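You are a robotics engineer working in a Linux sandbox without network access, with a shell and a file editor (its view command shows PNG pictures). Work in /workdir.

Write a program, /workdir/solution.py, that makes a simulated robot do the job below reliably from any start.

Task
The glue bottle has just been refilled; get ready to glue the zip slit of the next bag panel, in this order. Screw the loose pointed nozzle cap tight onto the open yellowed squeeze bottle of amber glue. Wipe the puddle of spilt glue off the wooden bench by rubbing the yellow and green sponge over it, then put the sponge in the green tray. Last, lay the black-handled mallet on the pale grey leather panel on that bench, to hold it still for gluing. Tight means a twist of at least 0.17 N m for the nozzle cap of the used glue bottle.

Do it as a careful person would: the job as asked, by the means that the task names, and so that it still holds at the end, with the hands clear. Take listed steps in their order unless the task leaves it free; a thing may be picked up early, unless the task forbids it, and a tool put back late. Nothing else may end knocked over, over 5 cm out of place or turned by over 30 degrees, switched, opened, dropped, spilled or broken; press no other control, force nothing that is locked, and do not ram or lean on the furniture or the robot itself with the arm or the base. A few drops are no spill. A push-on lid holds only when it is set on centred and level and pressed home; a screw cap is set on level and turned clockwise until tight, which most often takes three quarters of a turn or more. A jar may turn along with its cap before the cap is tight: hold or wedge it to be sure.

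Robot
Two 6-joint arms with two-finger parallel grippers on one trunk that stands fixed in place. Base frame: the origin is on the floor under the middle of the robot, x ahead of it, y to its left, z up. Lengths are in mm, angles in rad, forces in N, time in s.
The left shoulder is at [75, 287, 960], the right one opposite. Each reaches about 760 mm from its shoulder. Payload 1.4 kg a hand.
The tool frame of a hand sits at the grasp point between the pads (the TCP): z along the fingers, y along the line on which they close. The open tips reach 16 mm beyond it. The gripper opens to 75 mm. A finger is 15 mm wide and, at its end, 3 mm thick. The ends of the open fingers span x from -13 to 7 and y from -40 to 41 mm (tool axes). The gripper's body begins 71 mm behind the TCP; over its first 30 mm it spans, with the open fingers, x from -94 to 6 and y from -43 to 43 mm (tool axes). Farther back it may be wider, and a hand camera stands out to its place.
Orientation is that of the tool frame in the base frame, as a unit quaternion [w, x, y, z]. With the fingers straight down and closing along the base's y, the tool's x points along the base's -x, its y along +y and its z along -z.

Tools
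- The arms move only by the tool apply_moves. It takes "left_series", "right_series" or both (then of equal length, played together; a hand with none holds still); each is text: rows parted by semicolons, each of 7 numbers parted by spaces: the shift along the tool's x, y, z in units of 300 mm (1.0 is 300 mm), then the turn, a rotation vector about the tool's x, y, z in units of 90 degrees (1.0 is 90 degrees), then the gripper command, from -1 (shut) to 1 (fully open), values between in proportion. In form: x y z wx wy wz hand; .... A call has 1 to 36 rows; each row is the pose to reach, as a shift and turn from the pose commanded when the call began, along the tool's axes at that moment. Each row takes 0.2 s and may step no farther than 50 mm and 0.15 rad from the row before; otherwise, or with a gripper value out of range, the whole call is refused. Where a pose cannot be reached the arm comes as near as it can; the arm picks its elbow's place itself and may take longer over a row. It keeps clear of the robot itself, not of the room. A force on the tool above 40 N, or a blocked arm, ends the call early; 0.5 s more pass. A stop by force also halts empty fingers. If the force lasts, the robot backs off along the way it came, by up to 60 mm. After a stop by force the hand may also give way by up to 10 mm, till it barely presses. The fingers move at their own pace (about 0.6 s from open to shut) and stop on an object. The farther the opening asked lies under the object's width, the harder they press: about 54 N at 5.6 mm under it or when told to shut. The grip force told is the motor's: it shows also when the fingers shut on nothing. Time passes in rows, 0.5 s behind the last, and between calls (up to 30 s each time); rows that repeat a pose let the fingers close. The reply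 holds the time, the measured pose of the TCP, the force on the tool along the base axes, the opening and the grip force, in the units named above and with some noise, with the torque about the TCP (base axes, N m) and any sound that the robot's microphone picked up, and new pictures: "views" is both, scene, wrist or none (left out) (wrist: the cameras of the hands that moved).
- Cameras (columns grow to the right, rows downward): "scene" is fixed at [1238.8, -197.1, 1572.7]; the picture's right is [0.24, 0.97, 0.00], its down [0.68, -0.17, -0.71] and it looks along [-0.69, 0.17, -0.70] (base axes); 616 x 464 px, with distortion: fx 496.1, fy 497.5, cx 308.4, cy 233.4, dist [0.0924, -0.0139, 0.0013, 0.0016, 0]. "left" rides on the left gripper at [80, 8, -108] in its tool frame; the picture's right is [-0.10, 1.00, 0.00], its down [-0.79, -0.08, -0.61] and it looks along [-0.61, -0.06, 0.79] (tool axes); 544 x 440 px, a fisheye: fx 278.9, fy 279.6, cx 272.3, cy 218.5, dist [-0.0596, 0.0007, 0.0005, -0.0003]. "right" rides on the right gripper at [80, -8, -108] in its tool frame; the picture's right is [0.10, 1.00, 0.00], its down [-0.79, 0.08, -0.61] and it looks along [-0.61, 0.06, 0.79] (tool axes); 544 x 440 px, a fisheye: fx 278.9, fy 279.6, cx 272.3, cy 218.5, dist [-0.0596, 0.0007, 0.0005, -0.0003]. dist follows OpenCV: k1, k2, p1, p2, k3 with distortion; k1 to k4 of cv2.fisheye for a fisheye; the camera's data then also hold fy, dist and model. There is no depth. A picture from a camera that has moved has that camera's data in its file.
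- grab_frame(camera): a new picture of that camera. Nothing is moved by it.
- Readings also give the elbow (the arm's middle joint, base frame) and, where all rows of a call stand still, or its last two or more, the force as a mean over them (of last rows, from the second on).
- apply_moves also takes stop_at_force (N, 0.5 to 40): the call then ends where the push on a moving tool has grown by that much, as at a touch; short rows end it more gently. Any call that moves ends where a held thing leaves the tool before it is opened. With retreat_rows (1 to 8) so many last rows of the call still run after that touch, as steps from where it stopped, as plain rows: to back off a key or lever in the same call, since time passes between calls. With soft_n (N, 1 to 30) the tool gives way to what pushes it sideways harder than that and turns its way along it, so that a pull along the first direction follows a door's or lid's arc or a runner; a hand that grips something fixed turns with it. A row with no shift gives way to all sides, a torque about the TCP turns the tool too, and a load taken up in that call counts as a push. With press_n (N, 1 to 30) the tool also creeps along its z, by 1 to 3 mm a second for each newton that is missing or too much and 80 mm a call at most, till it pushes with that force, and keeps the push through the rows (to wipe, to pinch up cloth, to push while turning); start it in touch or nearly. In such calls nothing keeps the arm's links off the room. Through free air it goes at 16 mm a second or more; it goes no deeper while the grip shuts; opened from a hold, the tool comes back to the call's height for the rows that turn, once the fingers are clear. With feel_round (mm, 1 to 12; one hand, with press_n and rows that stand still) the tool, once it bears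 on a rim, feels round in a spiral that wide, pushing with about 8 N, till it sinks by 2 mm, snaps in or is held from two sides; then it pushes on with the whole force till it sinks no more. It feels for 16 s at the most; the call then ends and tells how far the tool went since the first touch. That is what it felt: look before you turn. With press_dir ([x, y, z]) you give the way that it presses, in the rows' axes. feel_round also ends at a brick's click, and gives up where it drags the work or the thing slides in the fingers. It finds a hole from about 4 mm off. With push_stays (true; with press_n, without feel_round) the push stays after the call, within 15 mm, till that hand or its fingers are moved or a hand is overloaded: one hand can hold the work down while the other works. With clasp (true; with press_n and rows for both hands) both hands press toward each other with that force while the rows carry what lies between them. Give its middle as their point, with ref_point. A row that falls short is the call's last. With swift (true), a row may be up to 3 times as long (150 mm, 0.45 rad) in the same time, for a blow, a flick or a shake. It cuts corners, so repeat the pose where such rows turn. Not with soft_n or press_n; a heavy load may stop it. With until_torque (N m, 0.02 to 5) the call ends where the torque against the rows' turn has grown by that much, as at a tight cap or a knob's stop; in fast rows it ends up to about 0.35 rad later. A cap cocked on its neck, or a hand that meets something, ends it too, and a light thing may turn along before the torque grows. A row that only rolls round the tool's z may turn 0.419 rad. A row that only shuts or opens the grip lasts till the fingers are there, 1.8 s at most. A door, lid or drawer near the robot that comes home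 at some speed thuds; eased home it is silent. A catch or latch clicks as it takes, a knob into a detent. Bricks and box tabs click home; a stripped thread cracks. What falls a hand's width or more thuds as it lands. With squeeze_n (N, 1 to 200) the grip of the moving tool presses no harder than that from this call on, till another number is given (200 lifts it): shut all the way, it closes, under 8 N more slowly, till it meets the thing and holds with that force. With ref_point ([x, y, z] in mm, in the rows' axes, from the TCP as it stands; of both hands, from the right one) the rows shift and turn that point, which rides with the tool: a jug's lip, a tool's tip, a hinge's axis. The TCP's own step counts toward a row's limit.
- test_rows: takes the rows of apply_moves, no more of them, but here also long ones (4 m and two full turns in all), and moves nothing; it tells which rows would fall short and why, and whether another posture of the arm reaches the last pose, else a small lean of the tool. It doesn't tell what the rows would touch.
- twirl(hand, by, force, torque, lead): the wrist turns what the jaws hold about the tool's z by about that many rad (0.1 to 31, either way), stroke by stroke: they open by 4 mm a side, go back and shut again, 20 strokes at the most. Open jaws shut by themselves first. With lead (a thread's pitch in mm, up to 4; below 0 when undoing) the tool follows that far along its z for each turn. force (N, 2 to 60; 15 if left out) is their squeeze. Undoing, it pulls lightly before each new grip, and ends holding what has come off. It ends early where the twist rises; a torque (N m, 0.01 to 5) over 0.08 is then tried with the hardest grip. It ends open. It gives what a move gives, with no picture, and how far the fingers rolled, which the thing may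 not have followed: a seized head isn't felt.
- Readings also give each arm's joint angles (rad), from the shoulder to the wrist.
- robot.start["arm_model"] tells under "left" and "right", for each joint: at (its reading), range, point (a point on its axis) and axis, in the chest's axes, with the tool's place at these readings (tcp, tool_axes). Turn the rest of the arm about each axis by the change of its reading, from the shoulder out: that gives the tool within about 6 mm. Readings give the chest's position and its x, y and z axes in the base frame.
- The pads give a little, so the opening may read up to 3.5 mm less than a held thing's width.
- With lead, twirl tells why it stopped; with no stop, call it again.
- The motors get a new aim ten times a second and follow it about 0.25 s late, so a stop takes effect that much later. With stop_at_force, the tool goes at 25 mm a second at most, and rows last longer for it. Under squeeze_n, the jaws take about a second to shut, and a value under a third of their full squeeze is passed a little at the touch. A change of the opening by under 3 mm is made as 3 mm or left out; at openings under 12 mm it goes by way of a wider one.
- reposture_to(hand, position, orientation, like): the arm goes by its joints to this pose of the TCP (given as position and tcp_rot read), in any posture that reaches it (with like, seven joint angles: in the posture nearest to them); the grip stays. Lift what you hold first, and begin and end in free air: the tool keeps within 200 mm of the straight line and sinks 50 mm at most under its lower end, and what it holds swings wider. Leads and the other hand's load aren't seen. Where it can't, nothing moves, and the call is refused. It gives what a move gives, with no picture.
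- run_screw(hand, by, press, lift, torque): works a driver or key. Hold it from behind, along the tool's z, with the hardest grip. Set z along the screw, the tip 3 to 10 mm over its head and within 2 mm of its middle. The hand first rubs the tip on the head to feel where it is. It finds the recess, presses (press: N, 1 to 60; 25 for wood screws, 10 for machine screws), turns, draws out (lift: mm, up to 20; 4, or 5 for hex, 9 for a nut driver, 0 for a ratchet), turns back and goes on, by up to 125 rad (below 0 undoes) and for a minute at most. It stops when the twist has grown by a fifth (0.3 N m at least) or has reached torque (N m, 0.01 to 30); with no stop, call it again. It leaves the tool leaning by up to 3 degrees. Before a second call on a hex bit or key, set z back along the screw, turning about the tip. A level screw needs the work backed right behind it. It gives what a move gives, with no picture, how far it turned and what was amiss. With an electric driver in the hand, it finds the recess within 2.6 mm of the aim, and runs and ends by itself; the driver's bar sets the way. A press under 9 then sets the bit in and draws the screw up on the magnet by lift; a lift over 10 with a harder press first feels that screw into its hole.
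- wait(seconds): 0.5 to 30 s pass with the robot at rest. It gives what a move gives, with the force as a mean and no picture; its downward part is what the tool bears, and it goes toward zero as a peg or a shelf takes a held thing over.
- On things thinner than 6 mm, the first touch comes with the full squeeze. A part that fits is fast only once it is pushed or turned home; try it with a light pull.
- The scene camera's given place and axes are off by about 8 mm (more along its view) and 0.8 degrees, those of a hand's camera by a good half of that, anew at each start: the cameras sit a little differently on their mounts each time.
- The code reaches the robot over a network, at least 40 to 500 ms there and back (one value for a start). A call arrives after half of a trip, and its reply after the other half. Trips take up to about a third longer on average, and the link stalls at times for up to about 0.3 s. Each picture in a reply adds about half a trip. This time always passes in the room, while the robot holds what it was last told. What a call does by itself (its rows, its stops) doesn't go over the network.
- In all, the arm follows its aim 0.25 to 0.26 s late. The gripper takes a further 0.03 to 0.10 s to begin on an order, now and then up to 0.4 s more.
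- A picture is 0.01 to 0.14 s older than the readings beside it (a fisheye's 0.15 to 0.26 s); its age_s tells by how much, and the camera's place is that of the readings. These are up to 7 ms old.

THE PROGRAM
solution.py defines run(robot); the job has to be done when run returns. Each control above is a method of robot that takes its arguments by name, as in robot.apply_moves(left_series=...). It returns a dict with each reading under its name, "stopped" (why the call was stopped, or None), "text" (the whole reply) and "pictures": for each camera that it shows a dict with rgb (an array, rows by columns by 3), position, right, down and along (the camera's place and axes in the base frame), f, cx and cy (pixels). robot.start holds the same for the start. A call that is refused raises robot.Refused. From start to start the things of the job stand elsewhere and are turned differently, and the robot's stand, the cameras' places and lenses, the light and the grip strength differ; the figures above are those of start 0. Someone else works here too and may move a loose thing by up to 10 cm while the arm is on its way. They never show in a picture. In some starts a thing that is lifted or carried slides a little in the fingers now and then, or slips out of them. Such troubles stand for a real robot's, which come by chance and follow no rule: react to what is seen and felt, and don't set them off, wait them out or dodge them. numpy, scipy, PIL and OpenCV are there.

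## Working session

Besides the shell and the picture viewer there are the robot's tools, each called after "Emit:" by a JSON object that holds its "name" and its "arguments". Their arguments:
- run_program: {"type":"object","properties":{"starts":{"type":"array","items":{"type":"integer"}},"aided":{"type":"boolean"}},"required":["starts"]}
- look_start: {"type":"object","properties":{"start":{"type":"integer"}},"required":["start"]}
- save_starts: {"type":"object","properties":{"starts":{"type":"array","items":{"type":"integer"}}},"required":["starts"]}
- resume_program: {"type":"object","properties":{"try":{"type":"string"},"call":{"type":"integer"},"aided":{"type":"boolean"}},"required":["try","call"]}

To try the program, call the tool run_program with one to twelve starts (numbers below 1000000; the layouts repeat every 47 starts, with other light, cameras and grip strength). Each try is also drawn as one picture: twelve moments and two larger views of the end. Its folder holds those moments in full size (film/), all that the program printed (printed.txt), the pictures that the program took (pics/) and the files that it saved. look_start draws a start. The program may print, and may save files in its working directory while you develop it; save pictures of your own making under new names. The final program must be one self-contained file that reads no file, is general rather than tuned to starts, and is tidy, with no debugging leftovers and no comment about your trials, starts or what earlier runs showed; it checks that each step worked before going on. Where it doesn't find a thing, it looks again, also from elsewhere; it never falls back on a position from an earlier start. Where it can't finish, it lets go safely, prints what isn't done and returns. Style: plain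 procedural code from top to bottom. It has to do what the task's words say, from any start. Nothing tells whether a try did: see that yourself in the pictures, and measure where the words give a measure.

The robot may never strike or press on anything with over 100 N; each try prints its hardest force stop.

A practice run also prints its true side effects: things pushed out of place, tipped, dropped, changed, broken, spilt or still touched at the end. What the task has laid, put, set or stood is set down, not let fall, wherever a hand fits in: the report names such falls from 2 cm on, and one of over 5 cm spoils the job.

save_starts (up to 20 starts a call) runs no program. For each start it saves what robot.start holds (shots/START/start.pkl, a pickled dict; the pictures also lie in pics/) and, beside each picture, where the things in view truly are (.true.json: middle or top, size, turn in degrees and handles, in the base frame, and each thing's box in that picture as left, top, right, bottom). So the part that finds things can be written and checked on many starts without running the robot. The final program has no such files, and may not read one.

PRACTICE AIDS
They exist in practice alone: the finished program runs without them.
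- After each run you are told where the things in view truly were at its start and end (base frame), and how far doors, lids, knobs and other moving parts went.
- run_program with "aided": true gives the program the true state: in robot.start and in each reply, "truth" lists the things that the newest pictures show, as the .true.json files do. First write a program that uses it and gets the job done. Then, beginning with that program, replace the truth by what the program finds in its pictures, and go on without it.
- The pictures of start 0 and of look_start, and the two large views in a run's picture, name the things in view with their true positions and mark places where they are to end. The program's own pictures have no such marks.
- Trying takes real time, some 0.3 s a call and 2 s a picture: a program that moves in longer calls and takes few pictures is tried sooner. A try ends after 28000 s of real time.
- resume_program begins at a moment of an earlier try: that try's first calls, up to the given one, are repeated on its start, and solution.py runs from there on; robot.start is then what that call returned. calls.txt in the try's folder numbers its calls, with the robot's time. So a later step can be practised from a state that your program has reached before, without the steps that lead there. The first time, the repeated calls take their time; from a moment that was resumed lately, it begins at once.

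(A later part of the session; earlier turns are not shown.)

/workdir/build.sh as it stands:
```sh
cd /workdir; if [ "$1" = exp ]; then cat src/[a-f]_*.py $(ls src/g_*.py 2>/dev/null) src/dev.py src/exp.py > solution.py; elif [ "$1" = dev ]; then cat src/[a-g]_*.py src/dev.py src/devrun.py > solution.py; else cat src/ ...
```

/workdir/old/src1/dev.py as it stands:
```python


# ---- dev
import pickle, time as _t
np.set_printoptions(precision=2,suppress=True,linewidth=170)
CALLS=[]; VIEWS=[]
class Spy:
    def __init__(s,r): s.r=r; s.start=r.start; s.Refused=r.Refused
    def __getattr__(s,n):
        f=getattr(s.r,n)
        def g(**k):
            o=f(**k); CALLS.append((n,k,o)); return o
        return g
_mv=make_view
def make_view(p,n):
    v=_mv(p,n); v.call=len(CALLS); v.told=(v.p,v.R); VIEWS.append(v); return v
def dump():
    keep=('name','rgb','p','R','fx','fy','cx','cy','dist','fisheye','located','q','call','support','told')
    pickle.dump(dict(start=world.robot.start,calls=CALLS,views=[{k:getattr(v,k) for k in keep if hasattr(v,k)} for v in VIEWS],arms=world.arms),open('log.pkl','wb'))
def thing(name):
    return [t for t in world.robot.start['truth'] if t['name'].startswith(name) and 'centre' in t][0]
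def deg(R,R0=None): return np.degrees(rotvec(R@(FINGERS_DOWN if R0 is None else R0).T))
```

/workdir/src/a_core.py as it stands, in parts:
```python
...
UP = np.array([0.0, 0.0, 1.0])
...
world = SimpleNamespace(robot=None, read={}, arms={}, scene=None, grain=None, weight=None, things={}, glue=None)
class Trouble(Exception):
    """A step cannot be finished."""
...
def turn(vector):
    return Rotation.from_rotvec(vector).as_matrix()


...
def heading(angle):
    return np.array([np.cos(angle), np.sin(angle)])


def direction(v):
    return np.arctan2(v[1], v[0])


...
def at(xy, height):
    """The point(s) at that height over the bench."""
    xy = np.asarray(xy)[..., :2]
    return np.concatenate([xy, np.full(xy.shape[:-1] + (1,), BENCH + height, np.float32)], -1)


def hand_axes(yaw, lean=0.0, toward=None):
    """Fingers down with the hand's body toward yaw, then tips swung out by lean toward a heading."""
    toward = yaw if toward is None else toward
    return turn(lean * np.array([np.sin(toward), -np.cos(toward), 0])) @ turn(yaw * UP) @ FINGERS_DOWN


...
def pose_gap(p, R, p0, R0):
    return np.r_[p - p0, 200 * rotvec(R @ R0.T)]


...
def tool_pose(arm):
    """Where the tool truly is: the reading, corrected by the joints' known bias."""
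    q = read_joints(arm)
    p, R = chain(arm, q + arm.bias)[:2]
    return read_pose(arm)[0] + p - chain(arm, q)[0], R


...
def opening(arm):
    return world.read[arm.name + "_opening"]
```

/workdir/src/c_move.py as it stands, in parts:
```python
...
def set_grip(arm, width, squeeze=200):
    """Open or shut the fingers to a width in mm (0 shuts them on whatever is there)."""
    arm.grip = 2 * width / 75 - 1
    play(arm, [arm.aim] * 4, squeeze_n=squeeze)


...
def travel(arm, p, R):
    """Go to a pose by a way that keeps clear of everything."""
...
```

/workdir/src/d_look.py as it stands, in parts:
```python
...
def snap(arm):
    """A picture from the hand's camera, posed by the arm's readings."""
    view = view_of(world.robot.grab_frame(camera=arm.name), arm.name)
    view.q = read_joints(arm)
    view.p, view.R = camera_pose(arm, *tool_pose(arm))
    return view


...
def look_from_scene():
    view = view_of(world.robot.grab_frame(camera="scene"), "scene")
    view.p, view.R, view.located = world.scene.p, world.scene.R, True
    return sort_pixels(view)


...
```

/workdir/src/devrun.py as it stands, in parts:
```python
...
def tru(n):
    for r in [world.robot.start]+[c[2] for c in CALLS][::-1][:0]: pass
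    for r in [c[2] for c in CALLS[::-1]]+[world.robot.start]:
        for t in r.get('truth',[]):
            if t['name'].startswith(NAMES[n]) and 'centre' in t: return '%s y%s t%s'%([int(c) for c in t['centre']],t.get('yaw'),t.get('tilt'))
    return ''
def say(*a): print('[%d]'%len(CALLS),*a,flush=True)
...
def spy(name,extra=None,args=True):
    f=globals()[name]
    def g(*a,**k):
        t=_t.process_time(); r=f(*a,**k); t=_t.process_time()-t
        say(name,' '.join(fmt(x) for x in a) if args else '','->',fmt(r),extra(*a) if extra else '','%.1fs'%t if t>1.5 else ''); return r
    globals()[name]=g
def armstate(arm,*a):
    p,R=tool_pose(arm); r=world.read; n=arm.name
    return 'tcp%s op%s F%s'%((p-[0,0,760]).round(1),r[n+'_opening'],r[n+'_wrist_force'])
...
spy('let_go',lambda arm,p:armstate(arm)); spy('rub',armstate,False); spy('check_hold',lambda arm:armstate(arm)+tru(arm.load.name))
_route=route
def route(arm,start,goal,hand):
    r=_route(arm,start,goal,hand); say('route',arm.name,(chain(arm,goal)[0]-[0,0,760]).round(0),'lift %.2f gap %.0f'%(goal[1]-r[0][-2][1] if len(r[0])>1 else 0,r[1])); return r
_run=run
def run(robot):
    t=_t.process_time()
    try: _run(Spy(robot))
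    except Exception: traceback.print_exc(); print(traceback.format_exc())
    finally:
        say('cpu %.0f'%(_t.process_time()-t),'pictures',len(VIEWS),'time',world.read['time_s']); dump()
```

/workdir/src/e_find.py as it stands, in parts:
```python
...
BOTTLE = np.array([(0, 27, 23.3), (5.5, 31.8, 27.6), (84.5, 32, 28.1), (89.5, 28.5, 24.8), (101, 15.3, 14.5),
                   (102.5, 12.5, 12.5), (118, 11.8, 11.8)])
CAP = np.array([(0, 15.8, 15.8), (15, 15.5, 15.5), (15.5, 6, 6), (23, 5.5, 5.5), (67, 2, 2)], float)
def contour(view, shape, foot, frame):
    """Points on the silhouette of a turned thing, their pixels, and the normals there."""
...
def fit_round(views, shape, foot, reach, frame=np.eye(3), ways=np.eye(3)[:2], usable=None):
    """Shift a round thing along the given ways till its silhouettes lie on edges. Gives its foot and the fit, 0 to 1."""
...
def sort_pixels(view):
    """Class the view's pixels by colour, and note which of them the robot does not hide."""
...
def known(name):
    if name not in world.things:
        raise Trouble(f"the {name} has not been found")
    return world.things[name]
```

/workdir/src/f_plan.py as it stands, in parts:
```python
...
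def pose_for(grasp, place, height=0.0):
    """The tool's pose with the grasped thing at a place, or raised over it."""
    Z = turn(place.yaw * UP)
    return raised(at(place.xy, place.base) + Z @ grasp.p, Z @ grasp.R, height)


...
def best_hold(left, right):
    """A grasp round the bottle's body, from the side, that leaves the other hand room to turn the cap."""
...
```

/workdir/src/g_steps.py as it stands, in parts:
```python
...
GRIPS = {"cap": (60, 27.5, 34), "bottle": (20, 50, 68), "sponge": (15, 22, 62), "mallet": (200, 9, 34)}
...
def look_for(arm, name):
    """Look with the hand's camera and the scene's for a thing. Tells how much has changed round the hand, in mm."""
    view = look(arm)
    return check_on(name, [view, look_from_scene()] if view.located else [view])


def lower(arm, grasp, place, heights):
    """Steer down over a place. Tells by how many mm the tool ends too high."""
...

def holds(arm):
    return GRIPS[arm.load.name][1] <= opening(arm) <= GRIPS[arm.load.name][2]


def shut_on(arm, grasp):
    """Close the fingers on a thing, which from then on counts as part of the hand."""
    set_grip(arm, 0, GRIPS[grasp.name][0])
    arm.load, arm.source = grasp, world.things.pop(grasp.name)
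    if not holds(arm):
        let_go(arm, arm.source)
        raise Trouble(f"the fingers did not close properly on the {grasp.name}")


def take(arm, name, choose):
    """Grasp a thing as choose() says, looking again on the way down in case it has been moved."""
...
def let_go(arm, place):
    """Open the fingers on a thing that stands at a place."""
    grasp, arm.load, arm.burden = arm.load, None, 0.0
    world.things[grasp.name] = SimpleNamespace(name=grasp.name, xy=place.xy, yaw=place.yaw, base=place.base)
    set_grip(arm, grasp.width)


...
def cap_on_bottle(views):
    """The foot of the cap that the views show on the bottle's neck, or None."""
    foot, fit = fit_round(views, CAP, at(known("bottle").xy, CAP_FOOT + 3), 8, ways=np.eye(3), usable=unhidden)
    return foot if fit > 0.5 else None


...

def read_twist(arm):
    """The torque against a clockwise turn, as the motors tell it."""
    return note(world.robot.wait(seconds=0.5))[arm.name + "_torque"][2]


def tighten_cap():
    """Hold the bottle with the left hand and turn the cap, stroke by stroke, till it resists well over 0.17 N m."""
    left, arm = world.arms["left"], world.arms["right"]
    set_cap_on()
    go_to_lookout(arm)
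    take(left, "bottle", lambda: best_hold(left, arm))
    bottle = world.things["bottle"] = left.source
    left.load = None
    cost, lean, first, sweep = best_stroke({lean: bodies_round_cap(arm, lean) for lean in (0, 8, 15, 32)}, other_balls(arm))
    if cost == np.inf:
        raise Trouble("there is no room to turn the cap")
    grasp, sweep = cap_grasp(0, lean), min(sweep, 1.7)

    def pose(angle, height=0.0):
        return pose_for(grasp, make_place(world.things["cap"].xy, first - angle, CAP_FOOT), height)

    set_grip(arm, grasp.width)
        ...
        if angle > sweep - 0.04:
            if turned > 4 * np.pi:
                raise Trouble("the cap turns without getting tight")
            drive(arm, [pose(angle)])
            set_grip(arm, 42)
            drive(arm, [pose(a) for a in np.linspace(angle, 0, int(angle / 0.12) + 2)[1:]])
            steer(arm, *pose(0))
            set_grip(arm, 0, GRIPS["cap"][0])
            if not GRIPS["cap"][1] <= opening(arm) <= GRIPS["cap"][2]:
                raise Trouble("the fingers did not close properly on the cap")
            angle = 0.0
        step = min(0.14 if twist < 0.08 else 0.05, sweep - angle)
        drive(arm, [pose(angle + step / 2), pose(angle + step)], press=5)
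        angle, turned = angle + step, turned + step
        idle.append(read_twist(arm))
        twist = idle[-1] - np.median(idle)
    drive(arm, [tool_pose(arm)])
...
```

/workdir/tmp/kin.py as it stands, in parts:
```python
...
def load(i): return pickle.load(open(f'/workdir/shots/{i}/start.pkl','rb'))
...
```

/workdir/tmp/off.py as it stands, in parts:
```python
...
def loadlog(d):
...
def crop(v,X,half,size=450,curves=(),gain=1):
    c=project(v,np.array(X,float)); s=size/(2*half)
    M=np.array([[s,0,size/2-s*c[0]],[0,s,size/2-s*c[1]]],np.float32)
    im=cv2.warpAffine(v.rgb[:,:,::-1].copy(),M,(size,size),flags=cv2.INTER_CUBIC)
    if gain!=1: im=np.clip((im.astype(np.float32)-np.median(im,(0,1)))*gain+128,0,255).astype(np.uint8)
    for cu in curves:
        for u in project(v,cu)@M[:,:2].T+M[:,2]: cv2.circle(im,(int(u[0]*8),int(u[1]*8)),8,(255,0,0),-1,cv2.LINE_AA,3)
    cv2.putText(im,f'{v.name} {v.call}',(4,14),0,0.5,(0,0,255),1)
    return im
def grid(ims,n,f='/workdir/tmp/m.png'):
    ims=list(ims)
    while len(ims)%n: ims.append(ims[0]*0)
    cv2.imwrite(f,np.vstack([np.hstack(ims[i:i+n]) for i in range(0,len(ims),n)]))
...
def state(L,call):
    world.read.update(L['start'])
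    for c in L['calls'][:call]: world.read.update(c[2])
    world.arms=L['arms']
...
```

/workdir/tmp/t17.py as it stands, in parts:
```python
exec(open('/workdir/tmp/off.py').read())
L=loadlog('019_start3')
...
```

```bash
cd /workdir && cut -c1-260 runs/022_start3/printed.txt | sed -n 26,42p; cat > tmp/v.py <<'EOF'
exec(open('/workdir/tmp/off.py').read())
L=loadlog(sys.argv[1]); ims=[]
for c in sys.argv[2:]:
    v=L['by'][int(c)]; im=cv2.resize(v.rgb[:,:,::-1],(544,440)); cv2.putText(im,f'{v.name} {v.call}',(4,14),0,0.5,(0,0,255),1); ims.append(im)
grid(ims,min(3,len(ims)))
EOF
python - <<'EOF'
import pickle
L=pickle.load(open('/workdir/runs/022_start3/log.pkl','rb')); print([(v['call'],v['name'],v['located']) for v in L['views']][:26])
EOF
```

```text
[43] lower right G(cap p[-5. -0. 19.] z[ 0.24 -0.04 -0.97] c0.0) P([ 404.1 -235.1] 119 b106) [24, 20, 16, 13, 10] -> 4.10 tcp[ 405.7 -239.2  129.3] op30.2 F[2.4, -0.3, 4.0] [402, -238, 904] y31.0 t1 
[47] let_go right P([ 404.1 -235.1] 0 b106) -> None tcp[ 402.2 -231.3  128.2] op46.2 F[-0.5, -1.0, -1.8] 
[50] cap_on_bottle  -> [ 404.3 -235.9  868. ] [402, -238, 902] y-153.0 t0 
[50] route right [ 400. -440.  235.] lift 0.07 gap 17
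[51] best_hold  -> G(bottle p[-7. 11. 83.] z[ 0.53 -0.82 -0.21] c0.0)  
[52] route left [ 371. -183.  153.] lift 0.00 gap 38
the bottle is not where it was; trying again
[57] route right [ 400. -440.  235.] lift 0.00 gap 156
[60] route left [380. 380. 235.] lift 0.00 gap 73
[61] route left [400.  80. 235.] lift 0.00 gap 156
[63] route left [500. 220. 235.] lift 0.00 gap 156
[65] route left [380. 380. 235.] lift 0.00 gap 156
[67] route right [ 400. -100.  235.] lift 0.00 gap 49
[69] route right [ 520. -220.  235.] lift 0.00 gap 87
[71] route right [ 400. -440.  235.] lift 0.00 gap 103
[74] take_stock  -> None bottleP([ 403.7 -235.4] 0 b0 s0.44 f0.68 v0.95) true [402, -238, 819] y89.0 t0
 spongeP([450.1 111.6] 166 b0 s0.89 f1.00 v0.96) true [451, 107, 776] yNone tNone
[(0, 'left', False), (0, 'right', False), (0, 'scene', False), (2, 'left', True), (4, 'left', True), (6, 'left', True), (8, 'right', True), (10, 'right', True), (12, 'right', True), (15, 'right', True), (16, 'scene', True), (19, 'right', True), (20, 'scene', True), (28, 'right', False), (31, 'right', True), (32, 'scene', True), (35, 'right', True), (49, 'right', True), (50, 'scene', True), (54, 'left', True), (55, 'scene', True), (63, 'left', True), (65, 'left', True), (67, 'left', True), (69, 'right', True), (71, 'right', True)]
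```

```bash
cd /workdir && python tmp/v.py 022_start3 54 55 49
```

```text
(no output)
```

View /workdir/tmp/m.png

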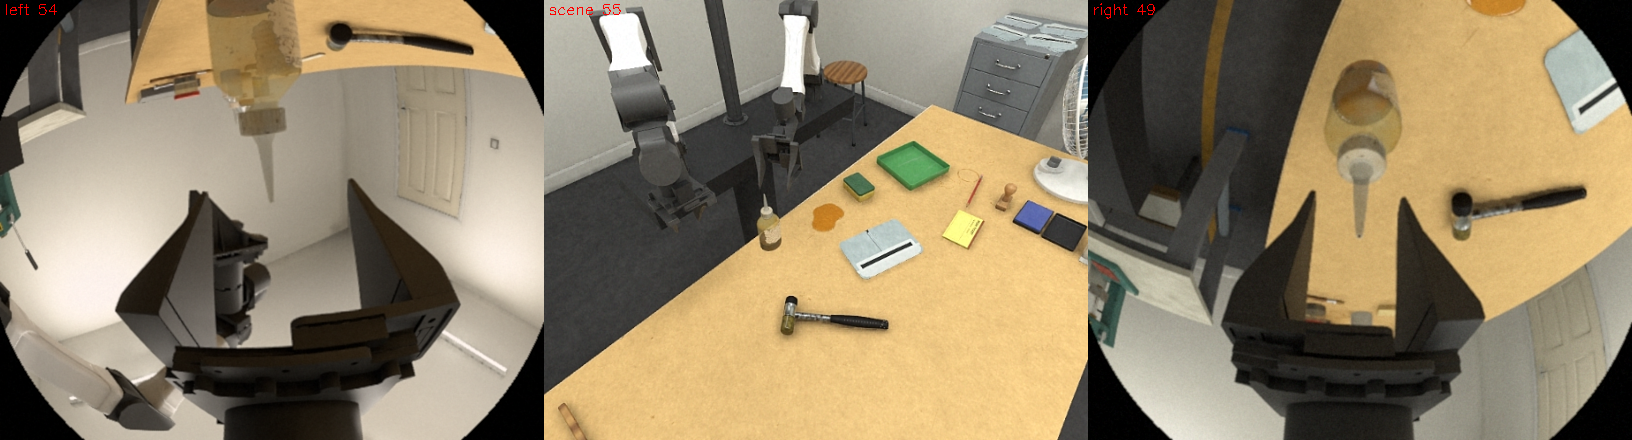

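```bash
cd /workdir && python - <<'EOF'
def sub(f,a,b):
    s=open(f).read(); assert s.count(a)==1,(f,a,s.count(a)); open(f,'w').write(s.replace(a,b))
sub('src/g_steps.py','''def read_twist(arm):''','''def hold_bottle(arm, other):
    """Grasp the bottle's body from the side. The camera cannot see the bench from there, so it looks from above first."""
    bottle = known("bottle")
    set_grip(arm, 75)
    for _ in range(4):
        grasp = best_hold(arm, other)
        if not grasp:
            raise Trouble("the left hand has no way to hold the bottle")
        yaw = direction(grasp.R[:, 2])
        travel(arm, at(bottle.xy - 150 * heading(yaw), 190), hand_axes(yaw, np.radians(50)))
        if look_for(arm, "bottle") < 15:
            break
    travel(arm, *pose_for(grasp, bottle, 70))
    for heights in ((55, 42), (30, 20)):
        lower(arm, grasp, bottle, heights)
        fit_upright(bottle, [sort_pixels(snap(arm)), look_from_scene()])
        if bottle.fit < 0.5:
            raise Trouble("the bottle is not where it was")
    if lower(arm, grasp, bottle, (12, 5, 0, 0)) > 6:
        raise Trouble("the fingers met something on the way down to the bottle")
    set_grip(arm, 0, GRIPS["bottle"][0])
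    if not holds(arm, "bottle"):
        raise Trouble("the fingers did not close properly on the bottle")


def read_twist(arm):''')
sub('src/g_steps.py','''    take(left, "bottle", lambda: best_hold(left, arm))
    bottle = world.things["bottle"] = left.source
    left.load = None
''','''    hold_bottle(left, arm)
    bottle = world.things["bottle"]
    world.things["cap"].xy = bottle.xy
''')
sub('src/g_steps.py','''def holds(arm):
    return GRIPS[arm.load.name][1] <= opening(arm) <= GRIPS[arm.load.name][2]
''','''def holds(arm, name):
    return GRIPS[name][1] <= opening(arm) <= GRIPS[name][2]
''')
sub('src/g_steps.py','''    if not holds(arm):
        let_go(''','''    if not holds(arm, grasp.name):
        let_go(''')
sub('src/g_steps.py','''    if not holds(arm):
        raise Trouble(f"the {arm.load''','''    if not holds(arm, arm.load.name):
        raise Trouble(f"the {arm.load''')
sub('src/g_steps.py','''            if not GRIPS["cap"][1] <= opening(arm) <= GRIPS["cap"][2]:''','''            if not holds(arm, "cap"):''')
sub('src/devrun.py','''_route=route''','''_fu=fit_upright
def fit_upright(t,views):
    xy=t.xy.copy(); _fu(t,views)
    if not views[0].located: say('fit_upright',t.name,t.xy-xy,t.fit,tru(t.name))
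_lb=learn_bias
def learn_bias(arm,view):
    p,R=tool_pose(arm); _lb(arm,view)
    if world.things: say('   bias',arm.name,pose_gap(*tool_pose(arm),p,R).round(1),view.support)
spy('hold_bottle',lambda arm,o:armstate(arm)+tru('bottle'))
_route=route''')
sub('src/devrun.py','''    except Exception: traceback.print_exc(); print(traceback.format_exc())''','''    except Exception: print(traceback.format_exc()[-900:])''')
sub('src/devrun.py','''_run=run
''','''import os
_print=print; OUT=open('out.txt','w')
def print(*a,**k):
    _print(*a,file=OUT,flush=True)
    if not str(a[0]).startswith('['): _print(*a)
_run=run
''')
EOF
sh build.sh dev
```

```text
(no output)
```

Emit:
{"name": "run_program", "arguments": {"starts": [3], "aided": true}}

```text
start 3: the program ran to its end; ended at 403 s after 182 calls; force stops 0; side effects: sponge was laid on the spill, not wiped over it; picture: runs/023_start3/film.png
truly, at the start (base frame, mm): used glue bottle middle [403.0, -237.0, 819.0], turned 91.0 degrees; sponge middle [451.0, 107.0, 776.0]; tray for finished tags top [515.0, 328.0, 763.0], turned 165.0 degrees; two-faced mallet middle [691.0, -289.0, 772.0], turned 128.0 degrees; top panel of the left pile middle [650.0, -36.0, 763.0], its own corners [[611.0, 78.0, 764.0], [549.0, -103.0, 762.0], [674.0, -146.0, 763.0], [736.0, 36.0, 762.0]], 100% lying open; nozzle cap of the used glue bottle middle [440.0, -360.0, 793.0], turned -90.0 degrees; tray for finished tags middle [515.0, 328.0, 772.0], turned 165.0 degrees
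truly, at the end (base frame, mm): used glue bottle middle [404.0, -237.0, 819.0], turned 89.0 degrees; sponge middle [451.0, 107.0, 776.0]; tray for finished tags top [515.0, 328.0, 763.0], turned 165.0 degrees; two-faced mallet middle [691.0, -289.0, 772.0], turned 128.0 degrees; top panel of the left pile middle [650.0, -36.0, 763.0], its own corners [[611.0, 78.0, 764.0], [549.0, -103.0, 762.0], [674.0, -146.0, 763.0], [736.0, 36.0, 762.0]], 100% lying open; nozzle cap of the used glue bottle middle [404.0, -237.0, 902.0], turned -154.0 degrees; tray for finished tags middle [515.0, 328.0, 772.0], turned 165.0 degrees; pencil middle [730.0, 360.0, 764.0], turned -80.0 degrees; glue brush middle [485.0, -776.0, 765.0], turned -87.0 degrees
the bottle is not where it was; trying again
the bottle is not where it was; trying again
the bottle is not where it was; trying again
the bottle is not where it was; trying again
the bottle is not where it was; giving up
Stopped because the bottle is not where it was. Not done: screwing the cap tight, wiping up the glue, putting the sponge in the tray, laying the mallet on the panel.
```

```bash
cd /workdir && ls runs/023_start3; cut -c1-260 runs/023_start3/out.txt | sed -n 28,50p; python - <<'EOF'
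import pickle
L=pickle.load(open('/workdir/runs/023_start3/log.pkl','rb')); print([(v['call'],v['name'],v['located']) for v in L['views']][17:26])
EOF
```

```text
calls.txt
film
film.png
log.pkl
out.txt
pics
printed.txt
solution.py
[28] cap_in_hand  -> [[-1.   0.3 20.1], 0.64227945] [439, -359, 794] y-90.0 t0 
[29] route right [ 406. -240.  169.] lift 0.07 gap 29
[30] check_hold right -> None tcp[ 405.3 -241.4  170.9] op30.2 F[-3.0, -0.1, -0.9][404, -240, 946] y29.0 t0 
[31]    bias right [ 1.7 -0.7  1.6 -0.7  1.3 -0.4] 237
[32] check_on bottle [view(right,True), view(scene,True)] -> 0.28 bot:0.40/0.75 spo:0.87/1.00 tra:0.60/1.00 pan:0.90/1.00 mal:0.76/1.00 now P([ 403.7 -234.4] 0 b0 s0.45 f0.73 v0.95) true [403, -237, 819] y91.0 t0 
[34] lower right G(cap p[-6.  1. 19.] z[ 0.24 -0.04 -0.97] c0.0) P([ 403.7 -234.4] 119 b106) [34, 28] -> 28.68 tcp[ 406.7 -239.3  153.9] op30.2 F[-0.2, -0.1, 1.9] [403, -238, 927] y29.0 t0 
[35]    bias right [-0.6 -0.6 -0.1  0.3  0.3 -0.1] 218
[35] cap_in_hand  -> [[-0.9  0.3 20. ], 0.56931806] [403, -238, 927] y29.0 t0 
[43] lower right G(cap p[-6.  1. 19.] z[ 0.24 -0.04 -0.97] c0.0) P([ 403.7 -234.4] 119 b106) [24, 20, 16, 13, 10] -> 4.70 tcp[ 407.4 -239.1  129.9] op30.2 F[2.9, 0.0, 6.0] [404, -236, 904] y29.0 t0 
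[47] let_go right P([ 403.7 -234.4] 0 b106) -> None tcp[ 403.4 -229.9  128.5] op46.2 F[-0.2, -0.4, -0.8] 
[49]    bias right [-0.4  2.  -1.8 -2.6 -1.8  0.3] 319
[50] cap_on_bottle  -> [ 405.2 -233.9  868.5] [404, -237, 902] y-154.0 t0 
[50] route right [ 400. -440.  235.] lift 0.22 gap 17
[52] best_hold  -> G(bottle p[-7. 11. 83.] z[ 0.53 -0.82 -0.21] c0.0)  
[52] route left [ 323. -108.  190.] lift 0.00 gap 130
[54]    bias left [ 0.4  6.7 -3.9  2.2 -0.6  0.8] 172
[55] check_on bottle [view(left,True), view(scene,True)] -> 1.46 bot:0.40/0.72 spo:0.88/1.00 tra:- pan:0.88/1.00 mal:0.68/1.00 now P([ 405.1 -234.2] 0 b0 s0.45 f0.73 v0.95) true [404, -237, 819] y89.0 t0 2.0s
[55] route left [ 372. -182.  153.] lift 0.00 gap 50
[58] lower left G(bottle p[-7. 11. 83.] z[ 0.53 -0.82 -0.21] c0.0) P([ 405.1 -234.2] 0 b0 s0.45 f0.73 v0.95) [55, 42] -> 44.06 tcp[ 386.  -205.9  126.8] op75.0 F[-2.4, 4.6, 1.9] [404, -237, 819] y89.0 t0 
[60] fit_upright bottle [-3.56  7.25] 0.3797466 [404, -237, 819] y89.0 t0
the bottle is not where it was; trying again
[62] route right [ 400. -440.  235.] lift 0.00 gap 156
[65] route left [380. 380. 235.] lift 0.00 gap 36
[(49, 'right', True), (50, 'scene', True), (54, 'left', True), (55, 'scene', True), (59, 'left', False), (60, 'scene', True), (68, 'left', True), (70, 'left', True), (72, 'left', True)]
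```

```bash
cd /workdir && cat > tmp/t32.py <<'EOF'
exec(open('/workdir/tmp/off.py').read())
L=loadlog('023_start3'); state(L,59); v=L['by'][59]; sort_pixels(v); s=sort_pixels(L['by'][60])
xy=np.array([405.1,-234.2]); F=turn(np.radians(89)*UP)
X=contour(v,BOTTLE,at(xy,0),F)[0]; X2=contour(v,CAP,at(xy,108),F)[0]
a=crop(v,at(xy,100),150,600,[X,X2]); b=a.copy(); 
v.rgb=(v.rgb*(0.4+0.6*v.free[...,None])).astype(np.uint8); b=crop(v,at(xy,100),150,600)
grid([a,b],2)
for sh,f in ((BOTTLE,0),(CAP,108)):
  for vs in ([v],[v,s]): print(fit_round(vs,sh,at(xy,f),8,F,usable=unhidden), fit_round(vs,sh,at(xy,f),8,F,ways=np.eye(3),usable=unhidden))
EOF
python tmp/t32.py
```

```text
(array([ 401.85, -228.57,  760.  ]), np.float32(0.34833986)) (array([ 403.6 , -232.45,  761.5 ]), np.float32(0.36540496))
(array([ 402.98, -231.32,  760.  ]), np.float32(0.36786267)) (array([ 403.85, -232.95,  762.  ]), np.float32(0.3887656))
(array([ 404.35, -234.2 ,  868.  ]), np.float32(0.4699737)) (array([ 406.35, -237.2 ,  872.  ]), np.float32(0.6192758))
(array([ 404.1 , -233.82,  868.  ]), np.float32(0.54444206)) (array([ 405.6, -236.2,  871.5]), np.float32(0.67035955))
```

View /workdir/tmp/m.png

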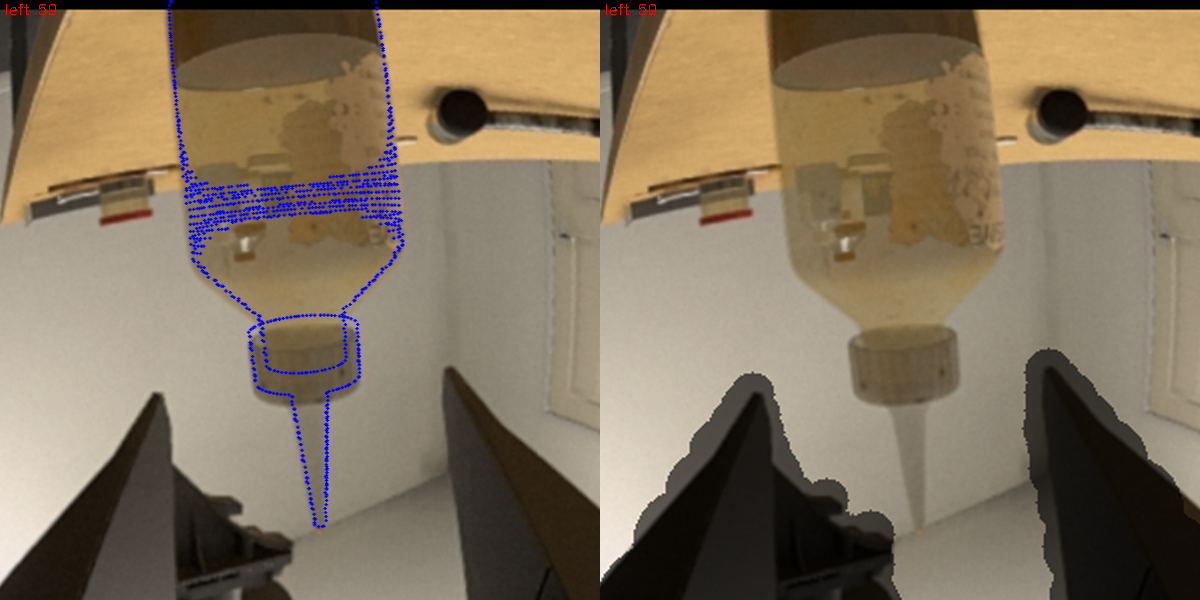

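```bash
cd /workdir && python - <<'EOF'
def sub(f,a,b):
    s=open(f).read(); assert s.count(a)==1,(f,a,s.count(a)); open(f,'w').write(s.replace(a,b))
sub('src/g_steps.py','''    for heights in ((55, 42), (30, 20)):
        lower(arm, grasp, bottle, heights)
        fit_upright(bottle, [sort_pixels(snap(arm)), look_from_scene()])
        if bottle.fit < 0.5:
            raise Trouble("the bottle is not where it was")
    if lower(arm, grasp, bottle, (12, 5, 0, 0)) > 6:
''','''    lower(arm, grasp, bottle, (55, 42))
    foot = cap_on_bottle([sort_pixels(snap(arm)), look_from_scene()])
    if foot is None:
        raise Trouble("the bottle is not where it was")
    bottle.xy = world.things["cap"].xy = foot[:2]
    if lower(arm, grasp, bottle, (30, 20, 12, 5, 0, 0)) > 6:
''')
sub('src/g_steps.py','''    world.things["cap"].xy = bottle.xy
''','')
EOF
sh build.sh dev
```

```text
(no output)
```

Emit:
{"name": "run_program", "arguments": {"starts": [3], "aided": true}}

```text
start 3: the program ran to its end; ended at 564 s after 343 calls; force stops 0; side effects: none; picture: runs/024_start3/film.png
truly, at the start (base frame, mm): used glue bottle middle [403.0, -237.0, 819.0], turned 91.0 degrees; sponge middle [451.0, 107.0, 776.0]; tray for finished tags top [515.0, 328.0, 763.0], turned 165.0 degrees; two-faced mallet middle [691.0, -289.0, 772.0], turned 128.0 degrees; top panel of the left pile middle [650.0, -36.0, 763.0], its own corners [[611.0, 78.0, 764.0], [549.0, -103.0, 762.0], [674.0, -146.0, 763.0], [736.0, 36.0, 762.0]], 100% lying open; nozzle cap of the used glue bottle middle [440.0, -360.0, 793.0], turned -90.0 degrees; tray for finished tags middle [515.0, 328.0, 772.0], turned 165.0 degrees
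truly, at the end (base frame, mm): used glue bottle middle [402.0, -238.0, 819.0], turned 91.0 degrees; sponge middle [516.0, 328.0, 780.0]; tray for finished tags top [515.0, 328.0, 763.0], turned 165.0 degrees; two-faced mallet middle [643.0, -12.0, 773.0], turned 149.0 degrees; top panel of the left pile middle [651.0, -36.0, 761.0], its own corners [[612.0, 78.0, 762.0], [550.0, -103.0, 761.0], [675.0, -146.0, 761.0], [737.0, 36.0, 761.0]], 100% lying open; nozzle cap of the used glue bottle middle [402.0, -238.0, 898.0], turned -137.0 degrees; tray for finished tags middle [515.0, 328.0, 772.0], turned 165.0 degrees; glue brush middle [485.0, -776.0, 765.0], turned -87.0 degrees; pencil middle [730.0, 360.0, 764.0], turned -80.0 degrees
truly, parts that move: drying fan speed dial turns from 0 (shut) to 120 (open) degrees: 0 at the start, 0 to 0 on the way, 0 at the end
Done: cap tight, spill wiped, sponge in the tray, mallet on the panel.
```

```bash
cd /workdir && cut -c1-230 runs/024_start3/out.txt | sed -n '38,$p' | grep -v "bias\|route" | awk '/read_twist/{printf "%s ",$4; next}{print}'
```

```text
[50] cap_on_bottle  -> [ 404.9 -233.6  868.8] [402, -237, 902] y-151.0 t0 
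[52] best_hold  -> G(bottle p[-7. 11. 83.] z[ 0.53 -0.82 -0.21] c0.0)  
[55] check_on bottle [view(left,True), view(scene,True)] -> 0.40 bot:0.41/0.73 spo:0.87/1.00 tra:- pan:0.88/1.00 mal:0.68/1.00 now P([ 404.8 -233.8] 0 b0 s0.45 f0.73 v0.95) true [402, -237, 819] y90.0 t0 2.0s
[58] lower left G(bottle p[-7. 11. 83.] z[ 0.53 -0.82 -0.21] c0.0) P([ 404.8 -233.8] 0 b0 s0.45 f0.73 v0.95) [55, 42] -> 43.57 tcp[ 385.7 -205.2  126.3] op75.0 F[0.2, 3.7, 4.2] [402, -237, 819] y90.0 t0 
[60] cap_on_bottle  -> [ 404.  -233.8  870.5] [402, -237, 902] y-151.0 t0 
[66] lower left G(bottle p[-7. 11. 83.] z[ 0.53 -0.82 -0.21] c0.0) P([ 404.  -233.8] 0 b0 s0.45 f0.73 v0.95) [30, 20, 12, 5, 0] -> -1.45 tcp[ 398.2 -222.    81.3] op75.0 F[-1.9, 3.5, 2.5] [402, -237, 819] y90.0 t0 
[67] hold_bottle left right -> None tcp[ 398.1 -222.2   81.5] op58.5 F[-2.5, 3.2, 1.8][402, -237, 819] y90.0 t0 3.0s
[71] cap_on_bottle  -> [ 404.5 -234.   868.2] [402, -237, 902] y-151.0 t0 
[76] lower right G(cap p[-3.  0. 18.] z[ 0.  0. -1.] c0.0) P([ 404.5 -234. ] -9 b106) [24, 14, 6, 0, 0] -> -2.34 tcp[ 401.6 -232.9  121.7] op46.2 F[3.8, 0.2, -0.3] [402, -237, 902] y-151.0 t0 
0.06 0.02 0.03 0.04 0.10 0.11 0.11 0.07 0.09 0.08 0.11 0.09 0.10 0.06 0.04 0.06 0.04 0.07 0.07 0.09 0.04 0.07 0.08 0.09 0.06 0.09 0.09 0.12 0.10 0.08 0.09 0.06 0.08 0.08 0.08 0.06 0.09 0.12 0.11 0.08 0.06 0.06 0.05 0.10 0.09 0.10 0.06 0.08 0.16 0.21 0.19 0.28 0.33 [248] cap_on_bottle  -> [ 405.  -235.2  865. ] [402, -238, 898] y-137.0 t0 
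[251] usable  -> [G(sponge p[-6.  0. 27.] z[ 0.34  0.   -0.94] c0.3), G(sponge p[-7.  0. 27.] z[ 0.47  0.   -0.88] c0.3), G(sponge p[ 6. -0. 27.] z[-0.34  0.   -0.94] c0.3), G(sponge p[ 7. -0. 27.] z[-0.47  0.   -0.88] c0.3), G(sp
[255] check_on sponge [view(left,True), view(scene,True)] -> 0.57 bot:0.39/0.71 spo:0.88/1.00 tra:0.69/1.00 pan:0.89/1.00 mal:0.74/1.00 now P([450.4 112.6] 166 b0 s0.90 f1.00 v0.96) true [451, 107, 776] yNone tNone 
[257] lower left G(sponge p[ 6. -0. 27.] z[-0.34  0.   -0.94] c0.3) P([450.4 112.6] 166 b0 s0.90 f1.00 v0.96) [55, 42] -> 38.04 tcp[434.4 116.5  65.5] op75.0 F[-2.6, 1.2, 0.0] [451, 107, 776] yNone tNone 
[259] check_on sponge [view(left,True), view(scene,True)] -> 1.99 bot:0.36/0.71 spo:0.85/1.00 tra:0.62/1.00 pan:0.88/1.00 mal:0.74/1.00 now P([448.7 112.8] 166 b0 s0.90 f1.00 v0.96) true [451, 107, 776] yNone tNone 
[265] lower left G(sponge p[ 6. -0. 27.] z[-0.34  0.   -0.94] c0.3) P([448.7 112.8] 166 b0 s0.90 f1.00 v0.96) [30, 20, 10, 4, 0] -> -1.93 tcp[440.3 114.1  25.5] op75.0 F[-3.3, 2.6, 1.2] [451, 107, 776] yNone tNone 
[266] shut_on left G(sponge p[ 6. -0. 27.] z[-0.34  0.   -0.94] c0.3) -> None tcp[442.5 113.3  26.9] op35.6 F[-1.6, 0.4, 2.4] [452, 107, 777] yNone tNone 
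[267] check_hold left -> None tcp[425.9 118.6  95.3] op33.9 F[0.2, 0.6, -2.2][435, 113, 841] yNone tNone 
[268] check_hold left -> None tcp[423.8  -3.9  99.9] op33.9 F[-3.3, 3.6, -0.8][431, -12, 846] yNone tNone 
[272] lower left G(sponge p[ 6. -0. 27.] z[-0.34  0.   -0.94] c0.3) P([439.9 -21.2] -221 b0) [45, 20, 8, 0] -> 2.50 tcp[436.3 -17.7  29.9] op34.2 F[-0.3, 1.2, 2.1] [443, -26, 778] yNone tNone 
[295] rub  -> None tcp[459.5 -42.6  93.9] op33.9 F[5.8, -5.7, -1.5] 
[298] glue_left  -> []  
[299] check_hold left -> None tcp[485.  331.7  95.8] op33.9 F[3.8, -0.1, -1.1][495, 324, 843] yNone tNone 
[301] check_on tray [view(left,True), view(scene,True)] -> 1.44 bot:0.37/0.74 tra:0.72/1.00 pan:0.88/1.00 mal:0.74/1.00 now P([509.9 336.3] 76 b0 s0.84 f1.00 v0.97) true [515, 328, 772] y165.0 t0 
[305] lower left G(sponge p[ 6. -0. 27.] z[-0.34  0.   -0.94] c0.3) P([509.9 336.3] -175 b3) [45, 20, 10, 4] -> 4.30 tcp[504.9 336.5  34.7] op33.9 F[0.4, -0.2, 1.4] [516, 328, 782] yNone tNone 
[307] let_go left P([510.2 336.4] -175 b3) -> None tcp[504.5 335.6  31.8] op75.0 F[2.4, -0.3, 0.0] 
[311] usable  -> [G(mallet p[-60.   0.  20.] z[ 0.66  0.   -0.75] c1.4), G(mallet p[-61.   0.  19.] z[ 0.72  0.   -0.69] c1.5), G(mallet p[-60.   0.  20.] z[ 0.57  0.   -0.82] c2.0), G(mallet p[-76.   0.  20.] z[ 0.66  0.   -0.75]
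[315] check_on mallet [view(right,True), view(scene,True)] -> 5.08 bot:- tra:- pan:0.86/1.00 mal:0.72/1.00 now P([ 695.6 -282.3] 37 b0 s0.53 f1.00 v0.93) true [691, -289, 772] y128.0 t2 
[317] lower right G(mallet p[-60.   0.  20.] z[ 0.57  0.   -0.82] c2.0) P([ 695.6 -282.3] 37 b0 s0.53 f1.00 v0.93) [55, 42] -> 38.48 tcp[ 638.3 -325.3   58.6] op43.4 F[-7.3, 1.6, 0.9] [691, -289, 772] y128.0 t2 
[319] check_on mallet [view(right,True), view(scene,True)] -> 2.22 bot:- tra:- pan:0.86/1.00 mal:0.69/1.00 now P([ 693.8 -283.2] 37 b0 s0.53 f1.00 v0.93) true [691, -289, 772] y128.0 t2 
[325] lower right G(mallet p[-60.   0.  20.] z[ 0.57  0.   -0.82] c2.0) P([ 693.8 -283.2] 37 b0 s0.53 f1.00 v0.93) [30, 20, 10, 4, 0] -> 0.88 tcp[ 648.2 -319.9   21. ] op43.4 F[5.7, -0.9, -1.0] [691, -289, 772] y128.0 t2 
[326] shut_on right G(mallet p[-60.   0.  20.] z[ 0.57  0.   -0.82] c2.0) -> None tcp[ 645.7 -320.4   21.5] op13.7 F[-5.4, 1.2, 0.1] [689, -289, 773] y127.0 t2 
[327] check_hold right -> None tcp[ 622.1 -338.5   91.4] op13.7 F[6.5, -1.4, -4.4][665, -306, 841] y127.0 t2 
[328] check_hold right -> None tcp[598.8 -78.7 105.3] op13.7 F[2.9, 1.5, -3.3][628, -33, 856] y150.0 t2 
[330] check_on panel [view(right,True), view(scene,True)] -> 1.07 bot:0.31/0.73 tra:- pan:0.85/1.00 now P([644.8 -26.1] 72 b0 s0.91 f1.00 v0.97) true [650, -36, 763] yNone tNone 
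[334] lower right G(mallet p[-60.   0.  20.] z[ 0.57  0.   -0.82] c2.0) P([644.5  -3.3] 60 b3) [45, 20, 10, 4] -> 6.78 tcp[615.9 -55.3  29.9] op13.4 F[7.3, 1.6, -3.3] [647, -11, 781] y149.0 t2 
[336] let_go right P([641.2  -5.7] 59 b3) -> None tcp[610.1 -55.5  18.9] op43.4 F[-7.9, -2.0, 3.0] 
Done: cap tight, spill wiped, sponge in the tray, mallet on the panel.
[343] cpu 39 pictures 47 time 563.9
```

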